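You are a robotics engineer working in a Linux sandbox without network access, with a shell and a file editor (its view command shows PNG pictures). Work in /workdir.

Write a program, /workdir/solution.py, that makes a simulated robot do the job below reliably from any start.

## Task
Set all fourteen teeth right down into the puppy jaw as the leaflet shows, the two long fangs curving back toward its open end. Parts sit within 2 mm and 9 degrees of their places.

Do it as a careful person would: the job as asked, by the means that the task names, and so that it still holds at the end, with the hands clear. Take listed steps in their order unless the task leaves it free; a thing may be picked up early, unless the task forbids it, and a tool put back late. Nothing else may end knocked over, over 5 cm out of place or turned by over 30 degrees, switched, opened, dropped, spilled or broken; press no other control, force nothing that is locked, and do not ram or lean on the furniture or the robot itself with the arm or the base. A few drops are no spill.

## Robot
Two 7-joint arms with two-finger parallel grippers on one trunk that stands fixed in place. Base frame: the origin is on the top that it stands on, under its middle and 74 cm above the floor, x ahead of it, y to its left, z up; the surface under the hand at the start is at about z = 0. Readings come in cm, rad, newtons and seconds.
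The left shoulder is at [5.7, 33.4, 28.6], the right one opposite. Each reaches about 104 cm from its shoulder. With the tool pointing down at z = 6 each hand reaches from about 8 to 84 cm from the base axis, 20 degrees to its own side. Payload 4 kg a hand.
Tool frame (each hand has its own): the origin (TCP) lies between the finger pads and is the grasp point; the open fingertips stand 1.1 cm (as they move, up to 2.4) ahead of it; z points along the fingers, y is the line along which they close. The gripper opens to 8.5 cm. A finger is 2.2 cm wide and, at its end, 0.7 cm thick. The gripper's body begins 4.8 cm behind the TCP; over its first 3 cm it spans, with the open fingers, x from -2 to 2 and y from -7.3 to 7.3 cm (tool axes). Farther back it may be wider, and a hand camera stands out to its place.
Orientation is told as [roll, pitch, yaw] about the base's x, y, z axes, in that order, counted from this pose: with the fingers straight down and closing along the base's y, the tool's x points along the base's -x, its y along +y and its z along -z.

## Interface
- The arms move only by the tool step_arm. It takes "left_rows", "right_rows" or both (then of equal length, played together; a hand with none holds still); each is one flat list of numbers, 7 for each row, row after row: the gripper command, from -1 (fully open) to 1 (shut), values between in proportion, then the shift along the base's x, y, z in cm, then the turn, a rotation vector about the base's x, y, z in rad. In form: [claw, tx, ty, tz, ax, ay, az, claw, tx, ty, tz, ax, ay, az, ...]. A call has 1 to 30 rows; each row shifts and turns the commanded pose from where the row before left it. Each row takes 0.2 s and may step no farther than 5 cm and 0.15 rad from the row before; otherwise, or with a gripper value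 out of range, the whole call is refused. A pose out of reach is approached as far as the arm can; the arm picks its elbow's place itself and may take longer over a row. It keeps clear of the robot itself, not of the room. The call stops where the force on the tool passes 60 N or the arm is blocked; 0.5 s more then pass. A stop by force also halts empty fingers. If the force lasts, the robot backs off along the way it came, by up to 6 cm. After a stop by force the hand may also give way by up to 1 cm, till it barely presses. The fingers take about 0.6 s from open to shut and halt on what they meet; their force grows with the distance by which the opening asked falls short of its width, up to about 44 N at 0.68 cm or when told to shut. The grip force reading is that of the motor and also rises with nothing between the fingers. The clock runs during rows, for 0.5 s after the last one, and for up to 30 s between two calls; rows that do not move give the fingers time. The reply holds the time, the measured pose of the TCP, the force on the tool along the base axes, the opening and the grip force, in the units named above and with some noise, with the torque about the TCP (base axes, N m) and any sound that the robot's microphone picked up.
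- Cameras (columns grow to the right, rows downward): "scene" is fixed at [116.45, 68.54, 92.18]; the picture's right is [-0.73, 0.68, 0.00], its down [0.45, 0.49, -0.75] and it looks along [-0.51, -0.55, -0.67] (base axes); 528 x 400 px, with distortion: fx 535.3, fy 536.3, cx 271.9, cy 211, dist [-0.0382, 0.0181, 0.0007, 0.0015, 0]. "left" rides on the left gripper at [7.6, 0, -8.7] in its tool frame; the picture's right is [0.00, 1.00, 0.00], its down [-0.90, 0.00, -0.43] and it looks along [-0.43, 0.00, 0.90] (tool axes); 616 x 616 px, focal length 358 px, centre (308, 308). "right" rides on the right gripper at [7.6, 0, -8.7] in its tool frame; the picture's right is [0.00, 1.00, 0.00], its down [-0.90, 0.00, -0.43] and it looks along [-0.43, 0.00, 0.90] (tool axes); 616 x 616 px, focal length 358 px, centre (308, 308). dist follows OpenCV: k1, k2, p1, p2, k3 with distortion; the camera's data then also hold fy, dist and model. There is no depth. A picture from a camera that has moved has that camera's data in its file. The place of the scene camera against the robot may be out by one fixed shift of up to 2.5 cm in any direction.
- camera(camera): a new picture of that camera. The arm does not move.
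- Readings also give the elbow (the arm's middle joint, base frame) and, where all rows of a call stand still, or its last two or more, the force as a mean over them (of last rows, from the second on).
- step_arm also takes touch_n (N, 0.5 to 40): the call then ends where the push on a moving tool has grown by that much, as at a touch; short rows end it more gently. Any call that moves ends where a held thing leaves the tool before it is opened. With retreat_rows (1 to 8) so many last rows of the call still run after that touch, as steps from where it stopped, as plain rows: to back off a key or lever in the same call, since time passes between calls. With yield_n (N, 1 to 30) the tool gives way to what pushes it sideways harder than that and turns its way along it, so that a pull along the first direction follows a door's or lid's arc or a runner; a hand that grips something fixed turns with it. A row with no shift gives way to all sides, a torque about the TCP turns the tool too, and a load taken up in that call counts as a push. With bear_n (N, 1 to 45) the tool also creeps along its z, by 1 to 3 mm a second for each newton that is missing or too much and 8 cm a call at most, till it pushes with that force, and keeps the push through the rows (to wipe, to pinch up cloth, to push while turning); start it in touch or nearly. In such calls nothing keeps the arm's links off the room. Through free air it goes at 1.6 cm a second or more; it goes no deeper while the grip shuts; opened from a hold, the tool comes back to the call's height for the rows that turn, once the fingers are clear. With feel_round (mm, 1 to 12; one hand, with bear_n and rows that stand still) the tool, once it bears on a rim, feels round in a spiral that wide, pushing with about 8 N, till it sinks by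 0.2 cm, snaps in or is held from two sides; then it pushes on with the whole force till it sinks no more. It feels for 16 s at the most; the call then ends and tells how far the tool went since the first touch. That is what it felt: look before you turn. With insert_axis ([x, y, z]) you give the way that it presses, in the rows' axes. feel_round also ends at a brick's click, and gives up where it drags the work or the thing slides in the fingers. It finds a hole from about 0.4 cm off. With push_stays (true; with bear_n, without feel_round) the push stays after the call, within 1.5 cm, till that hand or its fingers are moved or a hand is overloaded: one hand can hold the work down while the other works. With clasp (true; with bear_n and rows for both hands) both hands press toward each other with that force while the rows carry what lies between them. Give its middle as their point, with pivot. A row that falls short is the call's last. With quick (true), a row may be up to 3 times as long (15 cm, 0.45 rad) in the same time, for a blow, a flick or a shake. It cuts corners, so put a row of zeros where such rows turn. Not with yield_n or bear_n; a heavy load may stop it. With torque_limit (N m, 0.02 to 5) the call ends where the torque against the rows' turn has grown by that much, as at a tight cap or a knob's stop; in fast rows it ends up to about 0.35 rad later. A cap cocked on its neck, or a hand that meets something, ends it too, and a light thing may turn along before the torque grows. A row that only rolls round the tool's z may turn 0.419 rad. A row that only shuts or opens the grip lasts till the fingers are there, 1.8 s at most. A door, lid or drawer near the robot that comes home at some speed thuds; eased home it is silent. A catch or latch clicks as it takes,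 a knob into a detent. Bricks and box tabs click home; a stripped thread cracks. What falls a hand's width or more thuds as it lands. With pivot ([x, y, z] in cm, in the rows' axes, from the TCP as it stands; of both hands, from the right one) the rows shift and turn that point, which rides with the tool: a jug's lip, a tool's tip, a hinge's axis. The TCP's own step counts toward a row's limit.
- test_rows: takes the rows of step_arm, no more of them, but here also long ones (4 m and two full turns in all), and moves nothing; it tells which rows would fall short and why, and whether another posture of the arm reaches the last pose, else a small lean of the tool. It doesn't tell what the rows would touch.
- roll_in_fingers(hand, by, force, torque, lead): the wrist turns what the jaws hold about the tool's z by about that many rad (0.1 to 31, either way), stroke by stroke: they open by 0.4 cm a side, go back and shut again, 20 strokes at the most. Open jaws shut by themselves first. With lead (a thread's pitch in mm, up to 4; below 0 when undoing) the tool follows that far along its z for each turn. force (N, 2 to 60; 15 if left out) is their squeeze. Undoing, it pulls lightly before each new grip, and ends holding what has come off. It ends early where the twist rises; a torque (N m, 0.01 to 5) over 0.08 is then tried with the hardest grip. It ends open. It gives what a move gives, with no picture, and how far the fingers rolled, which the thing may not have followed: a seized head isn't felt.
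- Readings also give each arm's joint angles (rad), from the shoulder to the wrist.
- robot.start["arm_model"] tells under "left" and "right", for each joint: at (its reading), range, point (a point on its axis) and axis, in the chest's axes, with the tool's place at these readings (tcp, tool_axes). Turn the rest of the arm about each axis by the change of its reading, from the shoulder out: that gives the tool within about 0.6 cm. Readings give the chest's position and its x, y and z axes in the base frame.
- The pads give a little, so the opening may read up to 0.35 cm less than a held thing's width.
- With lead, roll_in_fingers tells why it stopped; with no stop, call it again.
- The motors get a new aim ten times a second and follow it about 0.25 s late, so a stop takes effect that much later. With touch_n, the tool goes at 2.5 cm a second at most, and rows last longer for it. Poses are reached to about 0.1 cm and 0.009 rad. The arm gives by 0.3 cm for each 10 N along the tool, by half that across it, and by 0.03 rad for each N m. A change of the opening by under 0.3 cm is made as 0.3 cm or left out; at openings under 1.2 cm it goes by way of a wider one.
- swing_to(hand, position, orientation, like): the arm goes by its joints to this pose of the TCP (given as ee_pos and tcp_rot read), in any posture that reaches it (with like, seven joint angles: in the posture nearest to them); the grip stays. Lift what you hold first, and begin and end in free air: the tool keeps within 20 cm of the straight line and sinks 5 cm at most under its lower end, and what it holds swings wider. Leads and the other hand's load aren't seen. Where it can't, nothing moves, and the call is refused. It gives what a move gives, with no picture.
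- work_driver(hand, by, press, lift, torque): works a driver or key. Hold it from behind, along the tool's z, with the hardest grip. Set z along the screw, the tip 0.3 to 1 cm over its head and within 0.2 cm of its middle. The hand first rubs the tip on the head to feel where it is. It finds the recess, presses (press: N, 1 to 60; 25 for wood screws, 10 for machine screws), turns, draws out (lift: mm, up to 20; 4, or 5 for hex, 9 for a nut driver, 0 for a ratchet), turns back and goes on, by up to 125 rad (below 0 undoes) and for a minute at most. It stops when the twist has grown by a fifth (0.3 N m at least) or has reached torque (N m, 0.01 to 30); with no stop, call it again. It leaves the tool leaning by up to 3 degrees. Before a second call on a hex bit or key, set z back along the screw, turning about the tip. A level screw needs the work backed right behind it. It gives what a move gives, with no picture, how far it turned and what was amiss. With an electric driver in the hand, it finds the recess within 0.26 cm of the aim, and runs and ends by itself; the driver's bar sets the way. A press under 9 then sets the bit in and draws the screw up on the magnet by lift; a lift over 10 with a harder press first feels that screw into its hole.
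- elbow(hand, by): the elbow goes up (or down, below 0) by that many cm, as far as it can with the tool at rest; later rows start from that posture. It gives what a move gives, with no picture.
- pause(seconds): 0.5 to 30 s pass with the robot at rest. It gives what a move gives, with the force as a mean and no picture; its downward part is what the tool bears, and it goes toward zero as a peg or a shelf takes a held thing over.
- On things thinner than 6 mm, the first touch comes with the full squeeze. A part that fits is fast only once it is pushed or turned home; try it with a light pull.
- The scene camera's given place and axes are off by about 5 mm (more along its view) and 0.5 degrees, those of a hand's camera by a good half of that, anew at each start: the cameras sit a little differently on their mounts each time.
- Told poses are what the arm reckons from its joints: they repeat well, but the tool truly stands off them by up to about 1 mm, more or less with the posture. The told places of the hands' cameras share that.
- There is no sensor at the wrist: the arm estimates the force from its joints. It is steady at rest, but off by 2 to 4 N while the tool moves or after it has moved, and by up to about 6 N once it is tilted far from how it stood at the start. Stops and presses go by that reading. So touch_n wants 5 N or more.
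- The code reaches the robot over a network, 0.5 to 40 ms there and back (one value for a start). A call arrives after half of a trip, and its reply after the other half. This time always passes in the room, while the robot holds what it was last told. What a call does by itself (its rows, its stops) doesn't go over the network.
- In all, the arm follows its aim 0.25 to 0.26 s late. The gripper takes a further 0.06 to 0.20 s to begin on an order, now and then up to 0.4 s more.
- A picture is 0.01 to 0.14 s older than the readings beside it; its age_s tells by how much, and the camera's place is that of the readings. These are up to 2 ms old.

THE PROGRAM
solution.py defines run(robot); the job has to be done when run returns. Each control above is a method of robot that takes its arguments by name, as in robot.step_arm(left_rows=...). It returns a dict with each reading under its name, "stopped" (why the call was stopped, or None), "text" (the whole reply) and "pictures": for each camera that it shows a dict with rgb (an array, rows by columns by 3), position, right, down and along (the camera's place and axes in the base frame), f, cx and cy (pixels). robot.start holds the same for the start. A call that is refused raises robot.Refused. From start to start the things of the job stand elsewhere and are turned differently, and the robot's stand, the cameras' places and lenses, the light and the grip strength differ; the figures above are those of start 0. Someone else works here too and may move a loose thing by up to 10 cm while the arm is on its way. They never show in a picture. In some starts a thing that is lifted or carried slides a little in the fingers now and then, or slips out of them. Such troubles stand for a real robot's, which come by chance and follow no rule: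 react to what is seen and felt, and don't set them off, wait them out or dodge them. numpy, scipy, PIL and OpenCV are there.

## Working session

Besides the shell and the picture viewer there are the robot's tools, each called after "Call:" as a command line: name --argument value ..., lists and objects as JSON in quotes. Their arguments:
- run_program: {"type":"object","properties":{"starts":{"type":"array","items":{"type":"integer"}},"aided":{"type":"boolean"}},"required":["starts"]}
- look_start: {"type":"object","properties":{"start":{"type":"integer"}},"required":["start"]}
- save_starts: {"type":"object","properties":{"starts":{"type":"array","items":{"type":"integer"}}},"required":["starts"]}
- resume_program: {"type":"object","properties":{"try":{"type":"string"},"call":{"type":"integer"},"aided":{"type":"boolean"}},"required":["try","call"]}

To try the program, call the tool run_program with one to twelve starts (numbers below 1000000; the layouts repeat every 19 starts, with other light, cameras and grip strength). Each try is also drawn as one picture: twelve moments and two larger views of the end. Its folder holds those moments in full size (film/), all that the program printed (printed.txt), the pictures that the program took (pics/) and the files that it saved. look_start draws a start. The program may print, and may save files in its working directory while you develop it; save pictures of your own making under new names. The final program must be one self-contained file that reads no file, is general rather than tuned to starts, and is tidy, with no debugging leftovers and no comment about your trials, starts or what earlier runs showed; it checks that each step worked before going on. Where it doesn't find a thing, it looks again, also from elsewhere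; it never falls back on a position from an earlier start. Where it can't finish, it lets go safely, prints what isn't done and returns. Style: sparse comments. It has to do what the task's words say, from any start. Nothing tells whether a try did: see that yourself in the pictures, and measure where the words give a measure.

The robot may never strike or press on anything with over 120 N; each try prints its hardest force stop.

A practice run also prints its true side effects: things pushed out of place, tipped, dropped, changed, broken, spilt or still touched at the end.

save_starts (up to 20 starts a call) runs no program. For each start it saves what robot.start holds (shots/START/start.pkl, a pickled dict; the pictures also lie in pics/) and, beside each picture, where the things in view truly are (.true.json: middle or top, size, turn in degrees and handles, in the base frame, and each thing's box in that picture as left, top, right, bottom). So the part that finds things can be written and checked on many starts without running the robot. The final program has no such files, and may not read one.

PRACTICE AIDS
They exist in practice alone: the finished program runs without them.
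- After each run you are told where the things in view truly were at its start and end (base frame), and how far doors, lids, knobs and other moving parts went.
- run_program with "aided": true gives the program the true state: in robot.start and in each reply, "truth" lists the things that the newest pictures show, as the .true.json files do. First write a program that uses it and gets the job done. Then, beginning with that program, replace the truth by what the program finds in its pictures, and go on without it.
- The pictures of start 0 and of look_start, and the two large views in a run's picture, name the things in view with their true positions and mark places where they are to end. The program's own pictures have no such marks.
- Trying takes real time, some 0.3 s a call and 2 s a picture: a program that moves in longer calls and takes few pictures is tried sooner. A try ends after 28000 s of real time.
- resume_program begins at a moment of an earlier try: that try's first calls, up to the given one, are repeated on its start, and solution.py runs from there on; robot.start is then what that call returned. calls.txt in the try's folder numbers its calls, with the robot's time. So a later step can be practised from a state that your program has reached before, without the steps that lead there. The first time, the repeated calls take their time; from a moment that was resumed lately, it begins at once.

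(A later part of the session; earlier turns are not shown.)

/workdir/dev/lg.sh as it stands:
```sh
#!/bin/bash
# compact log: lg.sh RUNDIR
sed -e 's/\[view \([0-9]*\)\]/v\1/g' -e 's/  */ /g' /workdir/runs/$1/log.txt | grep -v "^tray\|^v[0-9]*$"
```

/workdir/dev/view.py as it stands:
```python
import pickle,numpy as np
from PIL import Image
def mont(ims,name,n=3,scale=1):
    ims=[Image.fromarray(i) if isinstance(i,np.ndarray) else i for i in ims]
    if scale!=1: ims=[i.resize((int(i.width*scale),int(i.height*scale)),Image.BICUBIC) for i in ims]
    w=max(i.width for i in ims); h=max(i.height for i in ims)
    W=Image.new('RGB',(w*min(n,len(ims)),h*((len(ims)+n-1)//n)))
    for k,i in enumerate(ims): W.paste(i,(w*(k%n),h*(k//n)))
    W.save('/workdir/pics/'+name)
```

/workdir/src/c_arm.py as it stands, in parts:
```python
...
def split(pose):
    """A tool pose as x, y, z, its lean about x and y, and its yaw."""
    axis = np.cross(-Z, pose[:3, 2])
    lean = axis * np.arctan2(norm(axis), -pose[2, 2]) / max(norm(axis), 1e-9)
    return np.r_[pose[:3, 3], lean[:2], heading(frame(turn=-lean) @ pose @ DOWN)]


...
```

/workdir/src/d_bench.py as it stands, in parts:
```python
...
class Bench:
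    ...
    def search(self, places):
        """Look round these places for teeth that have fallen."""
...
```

```bash
cd /workdir && cat src/z_debug.py; ls runs/018_start21; dev/lg.sh 018_start21 | tail -40; grep -n "63\|stopped" runs/018_start21/trace.txt | tail -30
```

```text
np.set_printoptions(precision=2, suppress=True, linewidth=200, legacy="1.25")
LOG = []
TRACE = []
def DBG(*a):
    if a[0] is not None:
        LOG.append(" ".join(f"{x:.2f}" if isinstance(x, (float, np.floating)) else str(x) for x in a))
LAST = {}
INJECT = 0
def MISS():
    LAST["n"] = LAST.get("n", 0) + 1
    return INJECT * np.array([np.cos(LAST["n"] * 2.4), np.sin(LAST["n"] * 2.4), 0])
RECORDS = []
VIEWS = []
def RECORD(job, plan, knocked):
    b = job.bench
    RECORDS.append(dict(view=len(VIEWS), knocked=knocked, held=plan.arm.load.pose.copy(), jaw=b.jaw.copy(), socket=SOCKETS.index(plan.socket), goal=plan.goal,
        filled=[(SOCKETS.index(s), f) for s, f in b.filled.items()], arm=plan.arm.name))
def TRUTH(tooth):
    ts = [t for t in LAST.get("truth") or [] if "tooth" in t["name"]]
    if ts:
        p = tooth.kind.points; c = apply(tooth.pose, (p.max(0) + p.min(0)) / 2)
        t = min(ts, key=lambda t: norm(np.array(t.get("centre", t.get("middle"))) - c))
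        LOG.append(f"     truth-est {np.array(t.get('centre', t.get('middle'))) - c}")
DROPS = 0
SHOVES = 0
def SHOVE(job, plan):
    b = job.bench
    rng = LAST.setdefault("rng", np.random.default_rng(int(abs(job.bench.jaw[0, 3]) * 1e4)))
    if plan.socket and rng.random() < SHOVES and LAST.get("shoves", 0) < 2:
        LAST["shoves"] = LAST.get("shoves", 0) + 1
        what = b.jaw if rng.random() < 0.6 else min(b.trays, key=lambda t: gap(t, plan.tooth.pose))
        a, r = rng.uniform(0, 6.3), rng.uniform(1, 10)
        new = shifted(what @ level(0, 0, 0, rng.uniform(-0.35, 0.35)), (r * np.cos(a), r * np.sin(a), 0))
        DBG("SHOVED", "jaw" if what is b.jaw else "tray", r, np.degrees(heading(new) - heading(what)))
        if what is not b.jaw:
            for t in b.loose:
                if beyond(what, TRAY, t.middle) < 0:
                    t.pose = new @ inverse(what) @ t.pose
        what[:] = new
def DROP(job, plan):
    LAST["picks"] = LAST.get("picks", 0) + bool(plan.socket)
    rng = LAST.setdefault("rng", np.random.default_rng(int(abs(job.bench.jaw[0, 3]) * 1e4)))
    if plan.socket and rng.random() < DROPS and LAST.get("drops", 0) < 3:
        LAST["drops"] = LAST.get("drops", 0) + 1
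        arm = plan.arm
        a, b = at_height(arm.pose, 13), job.hover(plan)
        t = rng.uniform(0, 1.1)
        arm.move(a)
        mid = join(arm.state(a) + (arm.state(b) - arm.state(a)) * t)
        rows = arm.rows([mid])
        rows[-2:] = [[0.3] + r[1:] for r in rows[-2:]]
        arm.play(rows + [[0.3, 0, 0, 0, 0, 0, 0]] * 3); arm.grip(0)
        DBG("DROPPED", plan.tooth.kind.name, arm.pose[:3, 3])
        raise Trouble("dropped for a test")
_run = run
def run(robot):
    import pickle, traceback
    views, truths = VIEWS, []
    class Spy:
        def __getattr__(self, name):
            f = getattr(robot, name)
            if name != "camera":
                return f
            def camera(**kw):
                r = f(**kw); LAST["truth"] = r.get("truth"); return r
            return camera
    cv = Camera.view
    import time
    T0 = time.process_time()
    def view(self, picture, tool=None, opening=OPEN):
        v = cv(self, picture, tool, opening)
        views.append(dict(picture=picture, gains=self.TABLE / np.median(self.tints[:9], axis=0), mount=self.mount, tool=tool, opening=opening))
        truths.append(LAST.get('truth'))
        LOG.append(f"[view {len(views) - 1}]")
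        return v
    Camera.view = view
    play = Arm.play
    def logged(self, rows, **options):
        r = play(self, rows, **options)
        TRACE.append(f"{len(LOG)} t={self.readings['t']:.1f} {self.name} n={len(rows)} {options or ''} {split(self.pose)} F={self.reading('wrist_force')} w={self.opening:.2f} q={self.reading('joint angles')} {r or ''}")
        if r and not options or 'sound' in self.readings['text'].lower() or 'heard' in self.readings['text'].lower():
            LOG.append('!! ' + str(r) + ' | ' + ' '.join(l for l in self.readings['text'].splitlines() if 'sound' in l.lower() or 'heard' in l.lower()))
        return r
    Arm.play = logged
    try:
        _run(Spy())
    except Exception:
        LOG.append(traceback.format_exc()); print(traceback.format_exc()[-600:])
    finally:
        Camera.view = cv
        LOG.append(f"cpu {time.process_time() - T0:.0f} s, {len(views)} views")
        Arm.play = play
        open('trace.txt', 'w').write('\n'.join(TRACE) + '\n')
        open("log.txt", "w").write("\n".join(LOG).replace("]\n  ", "]  ") + "\n")
        pickle.dump(views, open("views.pkl", "wb")); pickle.dump(truths, open("truths.pkl", "wb")); pickle.dump(RECORDS, open("records.pkl", "wb"))
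calls.txt
film
film.png
log.txt
pics
printed.txt
records.pkl
solution.py
trace.txt
truths.pkl
views.pkl
 socket fang -5.60 4 0 0.40 0.15 0.00
 socket fang 5.60 4 0 0.38 0.14 0.00
v80 suspect fang [ 44.03 -13.15 2.2 ]
v83 fallen fang [ 43.91 -13.4 4.97] [-0. -0.02 1. ] 2.69 0.95
 suspect fang [71.12 -1.77 0.6 ] suspect fang [71.27 -4.01 0.6 ]
fang right -5.60 [ 43.9 -13.38 6.25 -0.02 -0.01 2.03] [49.86 -2.24 7.03 -0. 0. -3.13] 649.10
v84 tooth [ 43.93 -13.43 1.56] [-0.01 0.03 0. ] 25.93 0.99
 grip 1.82 1.83 [ 0.5 -0.3 2.6]
v85 held 1.82 [ 0.01 -0.07 0.15] [ 0.01 -0.71 -0.03] 0.79
 truth-est [ 0.06 -0.16 0.12] jaw 12 of 2 + 11 [43.11 3.36 4.4 ] 90.69
 in [-0.03 0.01 -0.17] [0.2 1. 4.7] 1.82
v86 jaw 12 of 1 + 11 [43.12 3.35 4.37] 90.87
 seated 0.00 0.95 1.00
fang left 5.60 [53.23 41.64 5.36 -0. -0.01 -3.09] [49.74 9.05 7.05 -0. 0. -3.13] 687.50
v87 tooth [53.3 41.66 0.68] [0. 0.03 0.01] 93.07 1.00
 grip 1.82 1.83 [-0.7 1.1 1.1]
v88 held 1.82 [-0.15 -0.01 0.07] [ 0.02 -0.71 0.34] 0.71
 truth-est [-0.22 0.03 -0.03] jaw 9 of 1 + 11 [43.21 3.28 4.38] 90.30
 in [ 0. -0.01 0.06] [-1.1 0.4 4.3] 1.82
v89 jaw 11 of 0 + 12 [43.19 3.3 4.38] 90.33
 seated 0.12 0.96 0.97
v93 jaw 14 of 0 + 14 [43.2 3.26 4.42] 90.35
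 jaw 14 of 0 + 14 [43.22 3.27 4.39] 90.44
 jaw 12 of 0 + 13 [43.19 3.32 4.37] 90.36
 jaw 13 of 0 + 14 [43.17 3.22 4.42] 90.50
 socket large cheek tooth -6.80 4 0 0.96 0.02 1.00
 socket large cheek tooth 6.80 4 0 0.91 0.02 1.00
 socket medium cheek tooth -6.10 4 0 0.92 0.05 1.00
 socket medium cheek tooth 6.10 4 0 0.89 -0.00 1.00
 socket small cheek tooth -5.50 4 0 0.90 0.05 1.00
 socket small cheek tooth 5.50 4 0 0.86 -0.03 1.00
 socket incisor -3.90 4 0 0.85 -0.04 0.98
 socket incisor 3.90 4 0 0.91 0.00 1.00
 socket incisor -2.34 4 0 0.86 -0.02 1.00
 socket incisor 2.34 4 0 0.89 -0.00 1.00
 socket incisor -0.78 4 0 0.90 -0.02 1.00
 socket incisor 0.78 4 0 0.92 -0.01 1.00
 socket fang -5.60 4 0 0.94 -0.02 0.89
 socket fang 5.60 4 0 0.93 -0.01 0.97
cpu 37 s, 94 views
71:64 t=164.4 left n=3  [41.27 -2.76  9.65 -0.   -0.01 -3.14] F=[-0.6  0.7  1.1] w=1.48 q=[ 0.94  0.68  0.23  1.63 -0.19  0.84 -0.64] 
78:68 t=174.9 left n=4 {'touch_n': 6} [41.23 -2.86  7.06  0.01 -0.02 -3.14] F=[-0.5  1.1  0.4] w=1.48 q=[ 0.94  0.73  0.23  1.63 -0.18  0.8  -0.65] 
79:68 t=176.6 left n=6 {'bear_n': 5, 'insert_axis': [0, 0, -1]} [41.24 -2.86  7.06  0.01 -0.01 -3.14] F=[-1.5  2.2  4.4] w=1.48 q=[ 0.94  0.73  0.22  1.63 -0.18  0.8  -0.65] 
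80:69 t=178.2 left n=2  [41.23 -2.85  7.05  0.01 -0.02 -3.14] F=[-0.6  1.   0.2] w=2.17 q=[ 0.94  0.73  0.23  1.63 -0.18  0.8  -0.65] 
82:69 t=180.6 left n=3  [41.23 -2.92 13.39  0.01 -0.01 -3.14] F=[0.8 0.6 1. ] w=2.17 q=[ 0.95  0.63  0.24  1.57 -0.15  0.96 -0.67] 
110:92 t=227.7 left n=6 {'touch_n': 8} [45.16  8.79  9.18  0.02  0.   -3.14] F=[-0.1  0.1  0.3] w=1.37 q=[ 0.71  0.63  0.23  1.76 -0.16  0.79 -0.42] 
111:92 t=228.4 left n=1  [45.22  8.71  9.23  0.02  0.   -3.14] F=[-0.9  0.   0.7] w=1.37 q=[ 0.71  0.63  0.23  1.75 -0.16  0.79 -0.42] 
112:92 t=229.1 left n=1  [45.22  8.69  9.23  0.02  0.01 -3.13] F=[-0.6  0.   0.8] w=1.37 q=[ 0.72  0.63  0.23  1.74 -0.16  0.81 -0.43] 
114:92 t=233.5 left n=4 {'touch_n': 6} [45.26  8.71  7.21  0.02  0.01 -3.13] F=[-0.7  2.2  1. ] w=1.37 q=[ 0.71  0.67  0.22  1.76 -0.17  0.75 -0.42] stopped in row 4 (left hand): the force on the tool changed by as much as was asked; the commanded pose now lies on the row's line, as far along as the tool got
133:104 t=269.9 right n=4 {'touch_n': 6} [45.22 -2.11  7.4   0.01  0.   -3.13] F=[1.4 0.2 0.4] w=1.37 q=[ 0.89  0.73  0.36  1.65 -0.35  0.82 -0.35] stopped in row 4 (right hand): the force on the tool changed by as much as was asked; the commanded pose now lies on the row's line, as far along as the tool got
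137:105 t=275.6 right n=3  [45.18 -2.03 13.5   0.01  0.   -3.12] F=[-0.2  0.6 -1.5] w=2.05 q=[ 0.9   0.63  0.39  1.59 -0.29  0.97 -0.4 ] 
156:121 t=312.2 right n=7  [ 54.39 -19.72  13.11   0.01   0.    -1.64] F=[ 0.   1.1 -0.7] w=2.77 q=[ 0.26  0.63  0.    1.57 -0.01  0.94  1.25] 
159:123 t=316.7 right n=1  [ 54.37 -19.69   7.42  -0.    -0.01  -1.64] F=[-0.2  0.5  0.5] w=2.77 q=[0.27 0.71 0.   1.63 0.   0.79 1.23] 
162:124 t=320.6 right n=3  [ 54.4  -19.71   7.09  -0.    -0.01  -1.64] F=[-0.8  0.6 -1.3] w=1.22 q=[ 0.26  0.72 -0.01  1.63  0.01  0.78  1.23] 
165:128 t=327.0 right n=6 {'touch_n': 8} [52.91  1.58  9.25 -0.   -0.01 -1.56] F=[-0.9  0.2  2.4] w=1.22 q=[ 0.63  0.84 -0.02  1.28  0.02  1.02  0.93] 
166:128 t=327.7 right n=1  [52.84  1.58  9.25 -0.   -0.01 -1.56] F=[-0.4  0.7  2.1] w=1.22 q=[ 0.63  0.84 -0.02  1.29  0.02  1.01  0.93] 
178:135 t=347.3 right n=5 {'touch_n': 8} [ 46.41 -25.06   4.93  -0.     0.    -1.64] F=[0.3 0.1 1.2] w=2.77 q=[ 0.18  0.63 -0.02  1.96  0.02  0.56  1.29] 
179:135 t=348.6 right n=2  [ 46.42 -25.06   4.95  -0.     0.    -1.64] F=[0.6 0.3 1.3] w=1.22 q=[ 0.18  0.63 -0.02  1.96  0.02  0.56  1.29] 
188:140 t=363.4 right n=6 {'bear_n': 5, 'insert_axis': [0, 0, -1]} [53.12  3.21  7.06 -0.01 -0.   -1.56] F=[-0.6 -0.9  5.1] w=1.22 q=[ 0.65  0.9  -0.02  1.23  0.03  1.01  0.9 ] 
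211:157 t=410.6 left n=10  [46.07 35.58 12.99  0.   -0.    1.62] F=[ 2.1  0.1 -0.8] w=2.77 q=[-0.01  0.45  0.08  1.93 -0.05  0.77  1.63] 
243:176 t=463.6 left n=6 {'bear_n': 5, 'insert_axis': [0, 0, -1]} [52.32  7.66  7.09 -0.01 -0.01  1.58] F=[-2.1  2.   5. ] w=1.22 q=[ 0.54  0.76  0.07  1.55 -0.07  0.82  1.12] 
265:197 t=513.8 right n=18  [ 46.17 -11.74  15.63   0.     0.    -2.49] F=[-0.8  1.4  0.2] w=8.51 q=[ 0.69  0.51  0.31  1.72 -0.19  0.94  0.34] 
267:200 t=524.3 right n=5  [ 44.63 -14.7   15.07  -0.01  -0.     2.09] F=[-0.2 -1.  -0.5] w=8.51 q=[ 0.97  0.54  0.77  1.83 -0.45  0.95 -1.06] 
281:234 t=586.5 left n=39  [19.2  -8.3  17.23 -0.01  0.06 -0.04] F=[-0.5  1.7  4.9] w=8.51 q=[ 1.09  0.46 -0.18  1.74  0.03  0.96  1.91] stopped in row 8 (left hand): the force on the tool passed its limit at 63 N (the readings are from after the stop); the commanded pose is now the measured one
286:240 t=606.2 left n=14  [50.02 39.15 19.01 -0.    0.   -2.31] F=[-1.1  0.4  0.3] w=8.51 q=[ 0.55  0.63  1.11  1.72 -0.61  1.19 -0.12] 
293:249 t=632.2 right n=11  [49.52 -0.22 21.03 -0.    0.    2.13] F=[0.4 0.8 1.4] w=8.51 q=[ 1.04  0.71  0.74  1.3  -0.47  1.31 -1.3 ] 
294:268 t=637.5 right n=19  [45.17  9.74 23.24 -0.   -0.   -1.88] F=[0.8 0.2 1.6] w=8.51 q=[ 0.92  0.7   0.18  1.08 -0.12  1.36  0.51] 
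304:280 t=664.1 right n=3  [ 43.92 -13.36   8.34  -0.02  -0.     2.03] F=[0.4 1.2 0.2] w=1.82 q=[ 1.    0.69  0.78  1.9  -0.63  0.82 -1.01] 
330:296 t=714.1 left n=5 {'touch_n': 6} [49.93  8.91  7.07  0.   -0.01 -3.13] F=[-0.1  0.   0.7] w=1.82 q=[ 0.96  0.82  0.76  1.66 -0.67  0.93  0.05] stopped in row 5 (left hand): the force on the tool changed by as much as was asked; the commanded pose now lies on the row's line, as far along as the tool got
333:297 t=718.7 left n=4  [49.9   8.89 10.78  0.   -0.01 -3.14] F=[ 0.4 -0.5 -0.4] w=2.51 q=[ 0.98  0.76  0.79  1.63 -0.62  1.    0.01] 
```

```bash
cd /workdir && sed -n 258,296p runs/018_start21/trace.txt | cut -c1-230; cat runs/018_start21/printed.txt | head -20; ls runs/018_start21/film
```

```text
195 t=491.0 left n=1  [ 43.86 -13.44   7.28  -0.     0.     2.02] F=[ 0.3  0.5 -0.2] w=1.82 q=[ 0.97  0.91  0.18  1.22 -0.17  1.03  0.35] 
195 t=491.7 left n=1  [ 43.87 -13.43   7.27  -0.     0.     2.02] F=[ 0.4  0.2 -0.2] w=1.82 q=[ 0.97  0.91  0.18  1.22 -0.17  1.03  0.35] 
195 t=494.8 left n=13 {'touch_n': 5} [ 43.94 -13.49   6.15  -0.     0.     2.02] F=[0.4 0.3 3.5] w=1.82 q=[ 0.97  0.92  0.17  1.22 -0.17  1.01  0.35] 
196 t=495.9 left n=2  [ 43.93 -13.38   5.95  -0.     0.     2.02] F=[ 1.1  0.  -0.3] w=3.38 q=[ 0.97  0.92  0.17  1.23 -0.17  1.    0.35] 
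196 t=497.3 left n=4  [ 43.88 -13.45   9.96  -0.     0.     2.02] F=[ 0.3  0.8 -0.5] w=3.38 q=[ 0.97  0.87  0.18  1.2  -0.15  1.09  0.34] 
196 t=503.4 left n=27  [44.1  55.04 34.95  0.    0.    3.07] F=[-0.8  0.3 -1.6] w=3.38 q=[-0.03  0.35  0.74  1.37 -0.23  1.51  0.82] 
196 t=508.9 right n=25  [ 42.73 -12.2   13.03  -0.    -0.    -0.8 ] F=[1.1 0.6 1.5] w=8.51 q=[ 0.41  0.49 -0.15  1.85  0.1   0.81  1.73] 
197 t=513.8 right n=18  [ 46.17 -11.74  15.63   0.     0.    -2.49] F=[-0.8  1.4  0.2] w=8.51 q=[ 0.69  0.51  0.31  1.72 -0.19  0.94  0.34] 
198 t=518.0 right n=18  [ 44.7  -14.76  12.94  -0.01  -0.     2.09] F=[-0.1  0.8  2.5] w=8.51 q=[ 0.95  0.58  0.74  1.85 -0.48  0.9  -1.03] 
200 t=524.3 right n=5  [ 44.63 -14.7   15.07  -0.01  -0.     2.09] F=[-0.2 -1.  -0.5] w=8.51 q=[ 0.97  0.54  0.77  1.83 -0.45  0.95 -1.06] 
200 t=529.2 right n=21  [ 44.06 -55.17  34.96   0.01   0.01   1.72] F=[ 0.9  0.8 -0.7] w=8.51 q=[ 0.14  0.43  1.05  1.37 -0.36  1.56 -0.54] 
201 t=534.1 left n=21  [46.19  0.66 20.88 -0.    0.    2.23] F=[-0.4 -0.5  1. ] w=8.51 q=[ 0.85  0.57  0.29  1.41 -0.17  1.19  0.38] 
203 t=537.2 left n=10  [50.4  32.34 18.95  0.    0.    2.41] F=[-0.7 -0.1 -0.2] w=8.51 q=[ 0.3   0.45  0.41  1.7  -0.2   1.03  0.91] 
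204 t=540.6 left n=14  [50.19 39.29 19.01  0.    0.   -2.3 ] F=[ 0.9 -0.2 -1.1] w=8.51 q=[ 0.4   0.53  0.81  1.71 -0.42  1.09 -0.3 ] 
206 t=544.5 left n=15  [44.05 55.07 34.97 -0.    0.   -2.58] F=[-0.2 -0.9  0.2] w=8.51 q=[ 0.04  0.37  0.86  1.37 -0.28  1.52  0.24] 
206 t=548.2 right n=16  [ 50.81 -22.58  18.95   0.     0.     2.29] F=[-1.   0.  -1.1] w=8.51 q=[ 0.74  0.56  0.8   1.66 -0.44  1.11 -0.68] 
207 t=551.6 right n=14  [ 51.33 -15.62  18.93   0.     0.    -2.42] F=[ 0.1 -0.1  0.7] w=8.51 q=[ 0.6   0.54  0.37  1.56 -0.21  1.09  0.54] 
210 t=556.1 right n=17  [45.57  4.04 16.59 -0.    0.   -0.35] F=[-0.1 -0.6  1. ] w=8.51 q=[ 0.66  0.68 -0.17  1.36  0.12  1.11  1.95] 
211 t=558.9 right n=11  [47.45  7.38 21.03  0.    0.   -1.6 ] F=[ 1.2 -0.9  0.1] w=8.51 q=[ 0.84  0.71  0.15  1.13 -0.1   1.3   0.84] 
212 t=561.9 right n=12  [49.14  3.72 16.56 -0.    0.   -2.89] F=[-0.2  1.   1.2] w=8.51 q=[ 0.94  0.75  0.46  1.26 -0.33  1.2  -0.22] 
213 t=564.9 right n=12  [49.45 -0.14 21.04 -0.01  0.    2.13] F=[-0.4  1.5  1. ] w=8.51 q=[ 1.05  0.72  0.78  1.29 -0.49  1.33 -1.29] 
232 t=572.2 right n=29  [ 38.09 -10.4   23.03  -0.     0.    -0.49] F=[ 1.5  0.9 -0.3] w=8.51 q=[ 0.59  0.28 -0.02  1.78  0.01  1.07  2.03] 
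234 t=577.1 right n=21  [ 43.97 -55.    34.96   0.     0.01  -1.69] F=[0.4 1.4 0.1] w=8.51 q=[-0.16  0.33  0.54  1.37 -0.16  1.5   2.14] 
234 t=586.5 left n=39  [19.2  -8.3  17.23 -0.01  0.06 -0.04] F=[-0.5  1.7  4.9] w=8.51 q=[ 1.09  0.46 -0.18  1.74  0.03  0.96  1.91] stopped in row 8 (left hand): the force on the tool passed its limit at 63 N (the readings are fr
236 t=588.0 left n=5  [19.18 -8.29 17.33 -0.01  0.05 -0.03] F=[1.1 1.2 3.3] w=8.51 q=[ 1.1   0.45 -0.18  1.75  0.03  0.96  1.9 ] 
236 t=594.7 left n=27  [44.1  54.98 35.07  0.01 -0.    1.61] F=[ 0.2  0.9 -0.4] w=8.51 q=[ 0.02  0.35  0.79  1.38 -0.24  1.5   2.29] 
237 t=599.8 left n=21  [46.15  0.58 20.82 -0.    0.    2.24] F=[1.3 0.4 0.2] w=8.51 q=[ 1.03  0.61  0.61  1.42 -0.36  1.22  0.52] 
239 t=602.7 left n=10  [50.58 32.4  19.   -0.01  0.    2.41] F=[-1.5 -0.8  1. ] w=8.51 q=[ 0.48  0.5   0.7   1.71 -0.37  1.07  1.07] 
240 t=606.2 left n=14  [50.02 39.15 19.01 -0.    0.   -2.31] F=[-1.1  0.4  0.3] w=8.51 q=[ 0.55  0.63  1.11  1.72 -0.61  1.19 -0.12] 
242 t=610.2 left n=15  [44.02 55.1  35.07 -0.    0.   -2.75] F=[-0.3 -1.   0.3] w=8.51 q=[ 0.15  0.43  1.08  1.37 -0.37  1.56  0.5 ] 
242 t=615.7 right n=25  [ 50.81 -22.65  18.89  -0.     0.     2.29] F=[-0.1  0.2  1.9] w=8.51 q=[ 0.72  0.55  0.76  1.66 -0.41  1.1  -0.7 ] 
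243 t=619.1 right n=14  [ 51.38 -15.43  19.09   0.    -0.    -2.42] F=[0.5 0.2 0.7] w=8.51 q=[ 0.57  0.53  0.33  1.55 -0.19  1.09  0.52] 
246 t=623.6 right n=17  [45.55  3.82 16.57 -0.   -0.   -0.35] F=[0.4 0.5 0.7] w=8.51 q=[ 0.64  0.68 -0.2   1.37  0.14  1.11  1.93] 
247 t=626.4 right n=11  [47.42  7.33 20.99  0.    0.   -1.6 ] F=[ 1.1 -0.8 -0.9] w=8.51 q=[ 0.81  0.71  0.08  1.13 -0.06  1.31  0.81] 
248 t=629.4 right n=12  [49.12  3.73 16.56 -0.    0.   -2.9 ] F=[0.3 0.7 0.8] w=8.51 q=[ 0.92  0.74  0.42  1.27 -0.3   1.19 -0.24] 
249 t=632.2 right n=11  [49.52 -0.22 21.03 -0.    0.    2.13] F=[0.4 0.8 1.4] w=8.51 q=[ 1.04  0.71  0.74  1.3  -0.47  1.31 -1.3 ] 
268 t=637.5 right n=19  [45.17  9.74 23.24 -0.   -0.   -1.88] F=[0.8 0.2 1.6] w=8.51 q=[ 0.92  0.7   0.18  1.08 -0.12  1.36  0.51] 
270 t=640.7 right n=13  [ 42.75 -11.98  12.99   0.     0.    -0.79] F=[-0.3  0.6  1.4] w=8.51 q=[ 0.46  0.49 -0.08  1.84  0.05  0.81  1.78] 
271 t=644.9 right n=18  [ 46.17 -11.4   15.2   -0.     0.01  -2.48] F=[-0.4  1.4  1. ] w=8.51 q=[ 0.75  0.53  0.38  1.72 -0.24  0.95  0.39] 
00_0s.png
01_38s.png
02_68s.png
03_104s.png
04_145s.png
05_200s.png
06_249s.png
07_349s.png
08_482s.png
09_595s.png
10_662s.png
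11_739s.png
```

View /workdir/runs/018_start21/film.png

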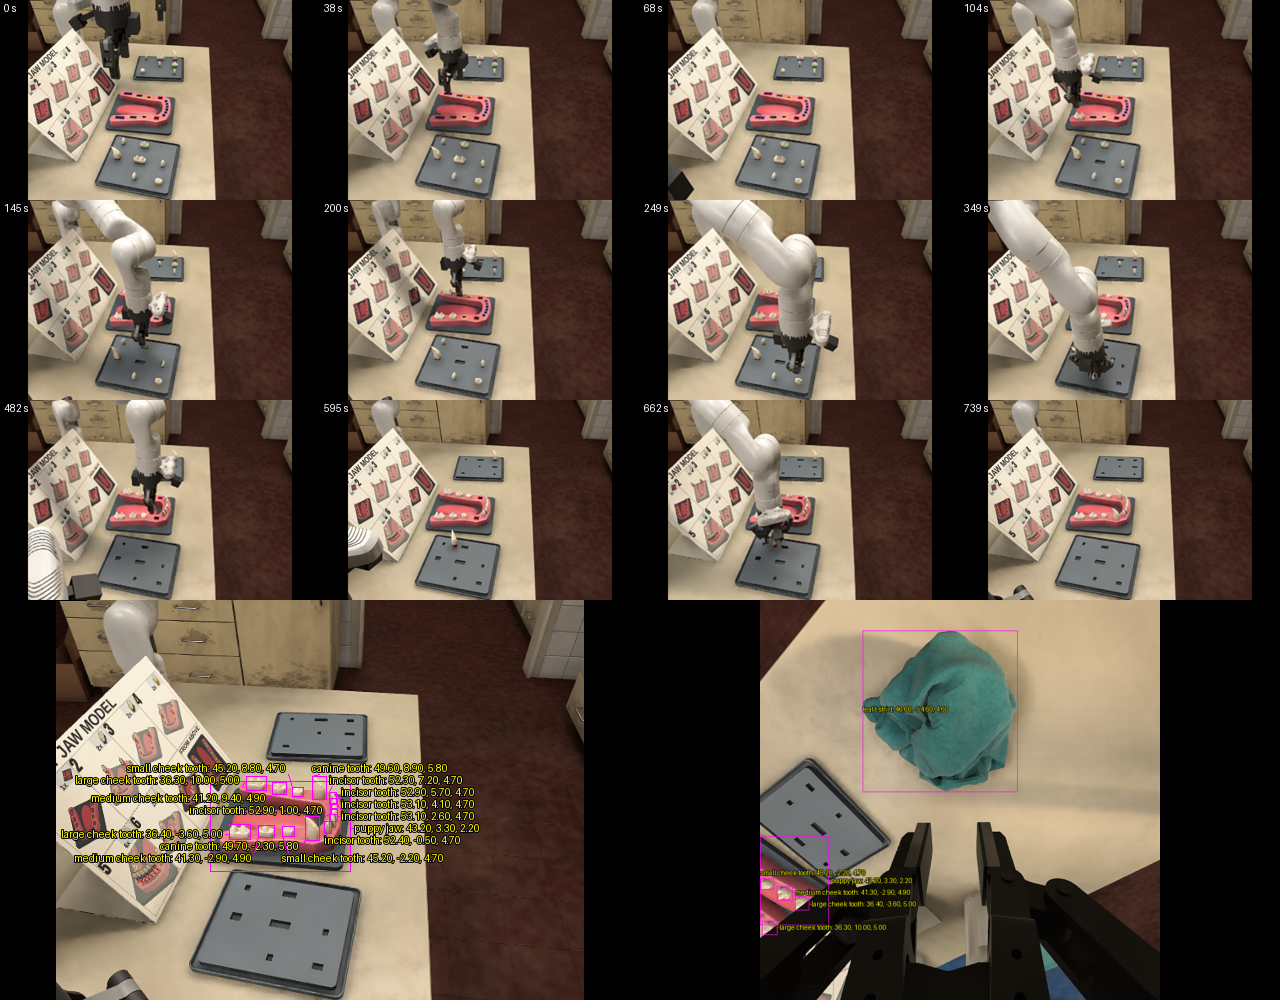

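```bash
cd /workdir && sed -n 192,272p runs/018_start21/log.txt | grep -v "socket " | cut -c1-200; python3 - <<'E'
import json,glob
for s in range(19):
    f=sorted(glob.glob(f'shots/{s}/pics/*scene.true.json'))
    if not f: f=sorted(glob.glob(f'shots/{s}/**/*scene*.true.json',recursive=True))
    d=json.load(open(f[0]))
    ts=d if isinstance(d,list) else d.get('things',d)
    out=[]
    for t in ts:
        if 'tooth' in t['name']: continue
        out.append((t['name'],t.get('centre',t.get('middle')),t.get('size'),t.get('turn',t.get('yaw'))))
    print(s,out)
E
```

```text
  jaw 11 of 2 + 9 [43.09  3.28  4.35] 90.73
[view 80]  suspect fang [ 44.03 -13.15   2.2 ]
[view 81]
[view 82]
[view 83]  fallen fang [ 43.91 -13.4    4.97] [-0.   -0.02  1.  ] 2.69 0.95
  suspect fang [71.12 -1.77  0.6 ]  suspect fang [71.27 -4.01  0.6 ]
fang right -5.60 [ 43.9  -13.38   6.25  -0.02  -0.01   2.03] [49.86 -2.24  7.03 -0.    0.   -3.13] 649.10
[view 84]  tooth [ 43.93 -13.43   1.56] [-0.01  0.03  0.  ] 25.93 0.99
  grip 1.82 1.83 [ 0.5 -0.3  2.6]
[view 85]  held 1.82 [ 0.01 -0.07  0.15] [ 0.01 -0.71 -0.03] 0.79
     truth-est [ 0.06 -0.16  0.12]  jaw 12 of 2 + 11 [43.11  3.36  4.4 ] 90.69
  in [-0.03  0.01 -0.17] [0.2 1.  4.7] 1.82
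[view 86]  jaw 12 of 1 + 11 [43.12  3.35  4.37] 90.87
  seated 0.00 0.95 1.00
fang left 5.60 [53.23 41.64  5.36 -0.   -0.01 -3.09] [49.74  9.05  7.05 -0.    0.   -3.13] 687.50
[view 87]  tooth [53.3  41.66  0.68] [0.   0.03 0.01] 93.07 1.00
  grip 1.82 1.83 [-0.7  1.1  1.1]
[view 88]  held 1.82 [-0.15 -0.01  0.07] [ 0.02 -0.71  0.34] 0.71
     truth-est [-0.22  0.03 -0.03]  jaw 9 of 1 + 11 [43.21  3.28  4.38] 90.30
  in [ 0.   -0.01  0.06] [-1.1  0.4  4.3] 1.82
[view 89]  jaw 11 of 0 + 12 [43.19  3.3   4.38] 90.33
  seated 0.12 0.96 0.97
[view 90]
[view 91]
[view 92]
[view 93]  jaw 14 of 0 + 14 [43.2   3.26  4.42] 90.35
  jaw 14 of 0 + 14 [43.22  3.27  4.39] 90.44
  jaw 12 of 0 + 13 [43.19  3.32  4.37] 90.36
  jaw 13 of 0 + 14 [43.17  3.22  4.42] 90.50
cpu 37 s, 94 views
0 [('puppy jaw', [48.8, 6.3, 2.2], [20.0, 25.0, 4.4], 85.0), ('puppy jaw parts tray', [45.8, -18.8, 0.8], [20.0, 24.0, 1.6], 92.0)]
1 [('puppy jaw', [52.1, -5.4, 2.2], [20.0, 25.0, 4.4], 91.0), ('puppy jaw parts tray', [49.5, -30.9, 0.8], [20.0, 24.0, 1.6], 91.0)]
2 [('puppy jaw', [43.2, 3.3, 2.2], [20.0, 25.0, 4.4], 90.0), ('puppy jaw parts tray', [46.9, -19.7, 0.8], [20.0, 24.0, 1.6], 85.0)]
3 [('puppy jaw', [51.5, -5.1, 2.2], [20.0, 25.0, 4.4], 77.0), ('puppy jaw parts tray', [44.9, -30.5, 0.8], [20.0, 24.0, 1.6], 84.0)]
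4 [('puppy jaw', [47.2, 5.7, 2.2], [20.0, 25.0, 4.4], 94.0), ('puppy jaw parts tray', [48.6, 33.0, 0.8], [20.0, 24.0, 1.6], 94.0)]
5 [('puppy jaw', [60.7, 27.1, 2.2], [20.0, 25.0, 4.4], 46.0), ('puppy jaw leaflet', [38.6, 49.5, 13.3], [42.0, 19.3, 26.5], 40.0)]
6 [('puppy jaw', [38.7, 4.2, 2.2], [20.0, 25.0, 4.4], -24.0), ('puppy jaw leaflet', [25.6, -23.8, 13.3], [42.0, 19.3, 26.5], 138.0)]
7 [('puppy jaw', [50.9, 7.5, 2.2], [20.0, 25.0, 4.4], 99.0), ('puppy jaw parts tray', [50.1, -19.7, 0.8], [20.0, 24.0, 1.6], 92.0)]
8 [('puppy jaw', [48.0, 3.9, 2.2], [20.0, 25.0, 4.4], 93.0), ('puppy jaw parts tray', [50.0, 31.4, 0.8], [20.0, 24.0, 1.6], 94.0)]
9 [('puppy jaw', [50.5, -2.9, 2.2], [20.0, 25.0, 4.4], 89.0), ('puppy jaw parts tray', [48.3, 26.0, 0.8], [20.0, 24.0, 1.6], 84.0)]
10 [('puppy jaw', [53.4, -5.7, 2.2], [20.0, 25.0, 4.4], 99.0), ('puppy jaw leaflet', [19.7, -3.0, 13.3], [42.0, 19.3, 26.5], 90.0)]
11 [('puppy jaw', [53.9, 6.2, 2.2], [20.0, 25.0, 4.4], -84.0), ('puppy jaw parts tray', [48.4, 33.7, 0.8], [20.0, 24.0, 1.6], 109.0)]
12 [('puppy jaw', [50.6, 7.6, 2.2], [20.0, 25.0, 4.4], 90.0), ('puppy jaw parts tray', [45.8, -17.8, 0.8], [20.0, 24.0, 1.6], 91.0)]
13 [('puppy jaw', [50.7, 5.2, 2.2], [20.0, 25.0, 4.4], 104.0), ('puppy jaw parts tray', [48.2, 32.9, 0.8], [20.0, 24.0, 1.6], 98.0)]
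14 [('puppy jaw', [46.9, 6.5, 2.2], [20.0, 25.0, 4.4], 100.0), ('puppy jaw parts tray', [48.9, -19.7, 0.8], [20.0, 24.0, 1.6], 97.0)]
15 [('puppy jaw', [47.9, -4.3, 2.2], [20.0, 25.0, 4.4], 92.0), ('puppy jaw parts tray', [48.9, 21.6, 0.8], [20.0, 24.0, 1.6], 77.0)]
16 [('puppy jaw', [46.0, -3.7, 2.2], [20.0, 25.0, 4.4], 100.0), ('puppy jaw parts tray', [48.3, 20.1, 0.8], [20.0, 24.0, 1.6], 89.0)]
17 [('puppy jaw', [45.3, -3.9, 2.2], [20.0, 25.0, 4.4], 73.0), ('puppy jaw parts tray', [48.9, -31.1, 0.8], [20.0, 24.0, 1.6], 85.0)]
18 [('puppy jaw', [45.3, 6.7, 2.2], [20.0, 25.0, 4.4], 81.0), ('puppy jaw leaflet', [18.0, -0.3, 13.3], [42.0, 19.3, 26.5], 90.0)]
```

```bash
cd /workdir && grep -n "suspect\|TROUBLE\|!!" runs/018_start21/log.txt | cut -c1-260; sed -n 160,176p runs/018_start21/log.txt | cut -c1-200;  python3 - <<'E'
import json,glob
for s in range(19):
    seen={}
    for f in glob.glob(f'shots/{s}/**/*.true.json',recursive=True)+glob.glob(f'shots/{s+19}/**/*.true.json',recursive=True)+glob.glob(f'shots/{s+38}/**/*.true.json',recursive=True):
        d=json.load(open(f))
        ts=d if isinstance(d,list) else d.get('things',d)
        for t in ts:
            if 'tooth' in t['name']: continue
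            c=t.get('centre',t.get('middle'))
            seen[(t['name'][-7:],tuple(round(x) for x in c[:2]))]=(t.get('size'),t.get('turn',t.get('yaw')))
    print(s,seen)
E
```

```text
136:TROUBLE the fingers have no room at the socket
174:[view 69]  suspect fang [21.79 -7.96  0.6 ]
175:!! stopped in row 8 (left hand): the force on the tool passed its limit at 63 N (the readings are from after the stop); the commanded pose is now the measured one | 
176:TROUBLE the left arm did not get there: stopped in row 8 (left hand): the force on the tool passed its limit at 63 N (the readings are from after the stop); the commanded pose is now the measured one
207:[view 80]  suspect fang [ 44.03 -13.15   2.2 ]
211:  suspect fang [71.12 -1.77  0.6 ]  suspect fang [71.27 -4.01  0.6 ]
  socket large cheek tooth -6.80 4 0 0.91 0.01 1.00
  socket large cheek tooth 6.80 4 0 0.93 0.02 1.00
  socket medium cheek tooth -6.10 4 0 0.87 0.03 1.00
  socket medium cheek tooth 6.10 4 0 0.87 -0.03 1.00
  socket small cheek tooth -5.50 4 0 0.85 0.02 1.00
  socket small cheek tooth 5.50 4 0 0.79 -0.00 1.00
  socket incisor -3.90 4 0 0.81 -0.05 0.99
  socket incisor 3.90 4 0 0.85 -0.02 1.00
  socket incisor -2.34 4 0 0.87 -0.03 0.99
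  socket incisor 2.34 4 0 0.95 0.01 1.00
  socket incisor -0.78 4 0 0.88 -0.03 1.00
  socket incisor 0.78 4 0 0.91 0.00 1.00
  socket fang -5.60 4 1 0.40 0.12 0.00
  socket fang 5.60 4 0 0.43 0.35 0.00
[view 69]  suspect fang [21.79 -7.96  0.6 ]
!! stopped in row 8 (left hand): the force on the tool passed its limit at 63 N (the readings are from after the stop); the commanded pose is now the measured one | 
TROUBLE the left arm did not get there: stopped in row 8 (left hand): the force on the tool passed its limit at 63 N (the readings are from after the stop); the commanded pose is now the measured one
0 {('ppy jaw', (49, 6)): ([20.0, 25.0, 4.4], 85.0), ('ts tray', (46, -19)): ([20.0, 24.0, 1.6], 92.0), ('ts tray', (49, 31)): ([20.0, 24.0, 1.6], 93.0)}
1 {('ppy jaw', (52, -5)): ([20.0, 25.0, 4.4], 91.0), ('ts tray', (50, -31)): ([20.0, 24.0, 1.6], 91.0), ('ts tray', (46, 21)): ([20.0, 24.0, 1.6], 66.0)}
2 {('ppy jaw', (43, 3)): ([20.0, 25.0, 4.4], 90.0), ('ts tray', (47, -20)): ([20.0, 24.0, 1.6], 85.0), ('ts tray', (46, 35)): ([20.0, 24.0, 1.6], 93.0)}
3 {('ppy jaw', (52, -5)): ([20.0, 25.0, 4.4], 77.0), ('ts tray', (45, -30)): ([20.0, 24.0, 1.6], 84.0), ('ts tray', (48, 21)): ([20.0, 24.0, 1.6], 86.0)}
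4 {('ppy jaw', (47, 6)): ([20.0, 25.0, 4.4], 94.0), ('ts tray', (49, 33)): ([20.0, 24.0, 1.6], 94.0), ('ts tray', (46, -21)): ([20.0, 24.0, 1.6], 87.0)}
5 {('ppy jaw', (61, 27)): ([20.0, 25.0, 4.4], 46.0), ('leaflet', (39, 50)): ([42.0, 19.3, 26.5], 40.0)}
6 {('ppy jaw', (39, 4)): ([20.0, 25.0, 4.4], -24.0), ('leaflet', (26, -24)): ([42.0, 19.3, 26.5], 138.0), ('ts tray', (58, -14)): ([20.0, 24.0, 1.6], 140.0)}
7 {('ppy jaw', (51, 8)): ([20.0, 25.0, 4.4], 99.0), ('ts tray', (50, -20)): ([20.0, 24.0, 1.6], 92.0), ('ts tray', (45, 35)): ([20.0, 24.0, 1.6], 95.0)}
8 {('ppy jaw', (48, 4)): ([20.0, 25.0, 4.4], 93.0), ('ts tray', (50, 31)): ([20.0, 24.0, 1.6], 94.0), ('ts tray', (45, -21)): ([20.0, 24.0, 1.6], 95.0)}
9 {('ppy jaw', (50, -3)): ([20.0, 25.0, 4.4], 89.0), ('ts tray', (48, 26)): ([20.0, 24.0, 1.6], 84.0), ('ts tray', (45, -30)): ([20.0, 24.0, 1.6], 101.0)}
10 {('ppy jaw', (53, -6)): ([20.0, 25.0, 4.4], 99.0), ('leaflet', (20, -3)): ([42.0, 19.3, 26.5], 90.0), ('ts tray', (51, -30)): ([20.0, 24.0, 1.6], 93.0), ('ts tray', (48, 23)): ([20.0, 24.0, 1.6], 91.0)}
11 {('ppy jaw', (54, 6)): ([20.0, 25.0, 4.4], -84.0), ('ts tray', (48, 34)): ([20.0, 24.0, 1.6], 109.0), ('ts tray', (48, -18)): ([20.0, 24.0, 1.6], 95.0)}
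12 {('ppy jaw', (51, 8)): ([20.0, 25.0, 4.4], 90.0), ('ts tray', (46, -18)): ([20.0, 24.0, 1.6], 91.0), ('ts tray', (49, 34)): ([20.0, 24.0, 1.6], 86.0)}
13 {('ppy jaw', (51, 5)): ([20.0, 25.0, 4.4], 104.0), ('ts tray', (48, 33)): ([20.0, 24.0, 1.6], 98.0), ('leaflet', (22, -1)): ([42.0, 19.3, 26.5], 87.0), ('ts tray', (47, -21)): ([20.0, 24.0, 1.6], 95.0)}
14 {('ppy jaw', (47, 6)): ([20.0, 25.0, 4.4], 100.0), ('ts tray', (49, -20)): ([20.0, 24.0, 1.6], 97.0), ('ts tray', (45, 33)): ([20.0, 24.0, 1.6], 81.0)}
15 {('ppy jaw', (48, -4)): ([20.0, 25.0, 4.4], 92.0), ('ts tray', (49, 22)): ([20.0, 24.0, 1.6], 77.0), ('ts tray', (45, -29)): ([20.0, 24.0, 1.6], 84.0)}
16 {('ppy jaw', (46, -4)): ([20.0, 25.0, 4.4], 100.0), ('ts tray', (48, 20)): ([20.0, 24.0, 1.6], 89.0), ('ts tray', (48, -28)): ([20.0, 24.0, 1.6], 89.0)}
17 {('ppy jaw', (45, -4)): ([20.0, 25.0, 4.4], 73.0), ('ts tray', (49, -31)): ([20.0, 24.0, 1.6], 85.0), ('ts tray', (50, 24)): ([20.0, 24.0, 1.6], 95.0)}
18 {('ppy jaw', (45, 7)): ([20.0, 25.0, 4.4], 81.0), ('leaflet', (18, 0)): ([42.0, 19.3, 26.5], 90.0), ('ts tray', (45, -20)): ([20.0, 24.0, 1.6], 89.0)}
```

```bash
cd /workdir && cat dev/ld.py dev/tab.py; grep -h "held" runs/01[5-8]_*/log.txt | python3 -c "
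import sys,re
for l in sys.stdin:
    m=re.search(r'held ([\d.]+) \[([^\]]*)\] \[([^\]]*)\] ([\d.]+)',l)
    if m:
        v=[float(x) for x in m.group(2).split()]
        if abs(v[2])>0.33: print(l.strip()[:110])
"
```

```text
import pickle, sys, numpy as np, cv2
sys.path.insert(0,'/workdir'); sys.path.insert(0,'/workdir/dev')
import solution as S
from solution import *
from view import mont
def views(run):
    import glob
    d=glob.glob(f'/workdir/runs/{run}_*')[0] if not str(run).startswith('/') else run
    return pickle.load(open(d+'/views.pkl','rb'))
def V(d): return View(**d)
def crop(view, centre, half=60, zoom=4, dots=(), gain=1.0):
    x,y=np.round(centre).astype(int)
    im=np.clip(view.rgb*gain,0,255).astype(np.uint8)
    im=cv2.copyMakeBorder(im,200,200,200,200,cv2.BORDER_CONSTANT)
    c=im[y+200-half:y+200+half,x+200-half:x+200+half]
    c=cv2.resize(c,None,fx=zoom,fy=zoom,interpolation=cv2.INTER_CUBIC)
    for pts,col in dots:
        for p in pts:
            q=((np.array(p)-(x-half,y-half))+0.5)*zoom-0.5
            cv2.circle(c,(int(round(q[0])),int(round(q[1]))),1,col,-1)
    return c
import re,sys,glob
for d in sys.argv[1:]:
  for d in sorted(glob.glob(f'/workdir/runs/{d}'),key=lambda d:int(d.split('start')[-1])):
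    t=open(d+'/log.txt').read()
    so=[list(map(float,m)) for m in re.findall(r'socket \D+ \S+ (\d) (\d) (\S+) (\S+) (\S+)',t)][-14:]
    tr=[a-b for a,b in (map(float,m) for m in re.findall(r'tray .*\] \[(\S+), (\S+),',t))]
    print('==',d[14:],len(tr),'tray, margin',round(min(tr or [0]),2),t.count('seated'),'seated; final',len(so),so and (min(s[0] for s in so),min(s[2] for s in so),max(s[3] for s in so),min(s[4] for s in so)),re.findall('cpu.*',t),open(d+'/printed.txt').read()[-300:].strip())
    blks=re.split(r'\n(?=(?:large|medium|small|incisor|fang)[a-z ]* (?:left|right))',t)
    for m in re.findall('TROUBLE.*|swung.*|!!.*',blks[0]): print('  first:',m)
    for blk in blks[1:]:
        f=lambda p:' '.join(re.sub(r'\s+',' ',m) for m in re.findall(p,blk))
        nums=lambda p:[float(x) for x in re.findall(r'-?\d+\.?\d*',f(p))]
        h=nums(r'held \S+ (\[.*?\] \[.*?\] \S+)'); i=nums(r' in (\[.*?\])'); se=nums(r'seated (\S+ \S+ \S+)')
        ok=len(h)==7 and max(map(abs,h[:3]))<0.25 and max(map(abs,h[3:6]))<3 and h[6]>0.55 and len(i)==3 and abs(i[2])<0.3 and len(se)==3 and abs(se[0])<0.2 and se[1]>0.7 and 'TROUBLE' not in blk and '!!' not in blk and 'swung' not in blk
        if not ok: print(' ',blk.split()[0][:3],f(r'view (\d+)')[:14],f(r'held (\S+ \[.*?\] \[.*?\] \S+)'),'T',f(r'truth-est (\[.*?\])'),'in',f(r' in (\[.*?\])'),'seat',f(r'seated (\S+ \S+ \S+)'),f('(!!.*)')[:200],f('(TROUBLE.*)'),f('(swung.*)'))
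[view 175]  held 1.85 [-0.68 -0.08  0.8 ] [0.23 0.66 0.41] 0.70
[view 19]  held 1.20 [-0.    0.08  0.92] [-1.99 -1.64  0.09] 0.72
[view 113]  held 1.85 [-0.18  0.05  0.56] [-0.15 -1.52 -0.45] 0.74
[view 19]  held 0.80 [ 0.05 -0.14  1.36] [ 0.58  0.84 -0.61] 0.86
[view 54]  held 1.82 [-0.15 -0.02  0.35] [ 0.42  0.22 -0.07] 0.81
[view 63]  held 1.85 [0.05 0.06 0.36] [-0.13  0.13  0.04] 0.71
```

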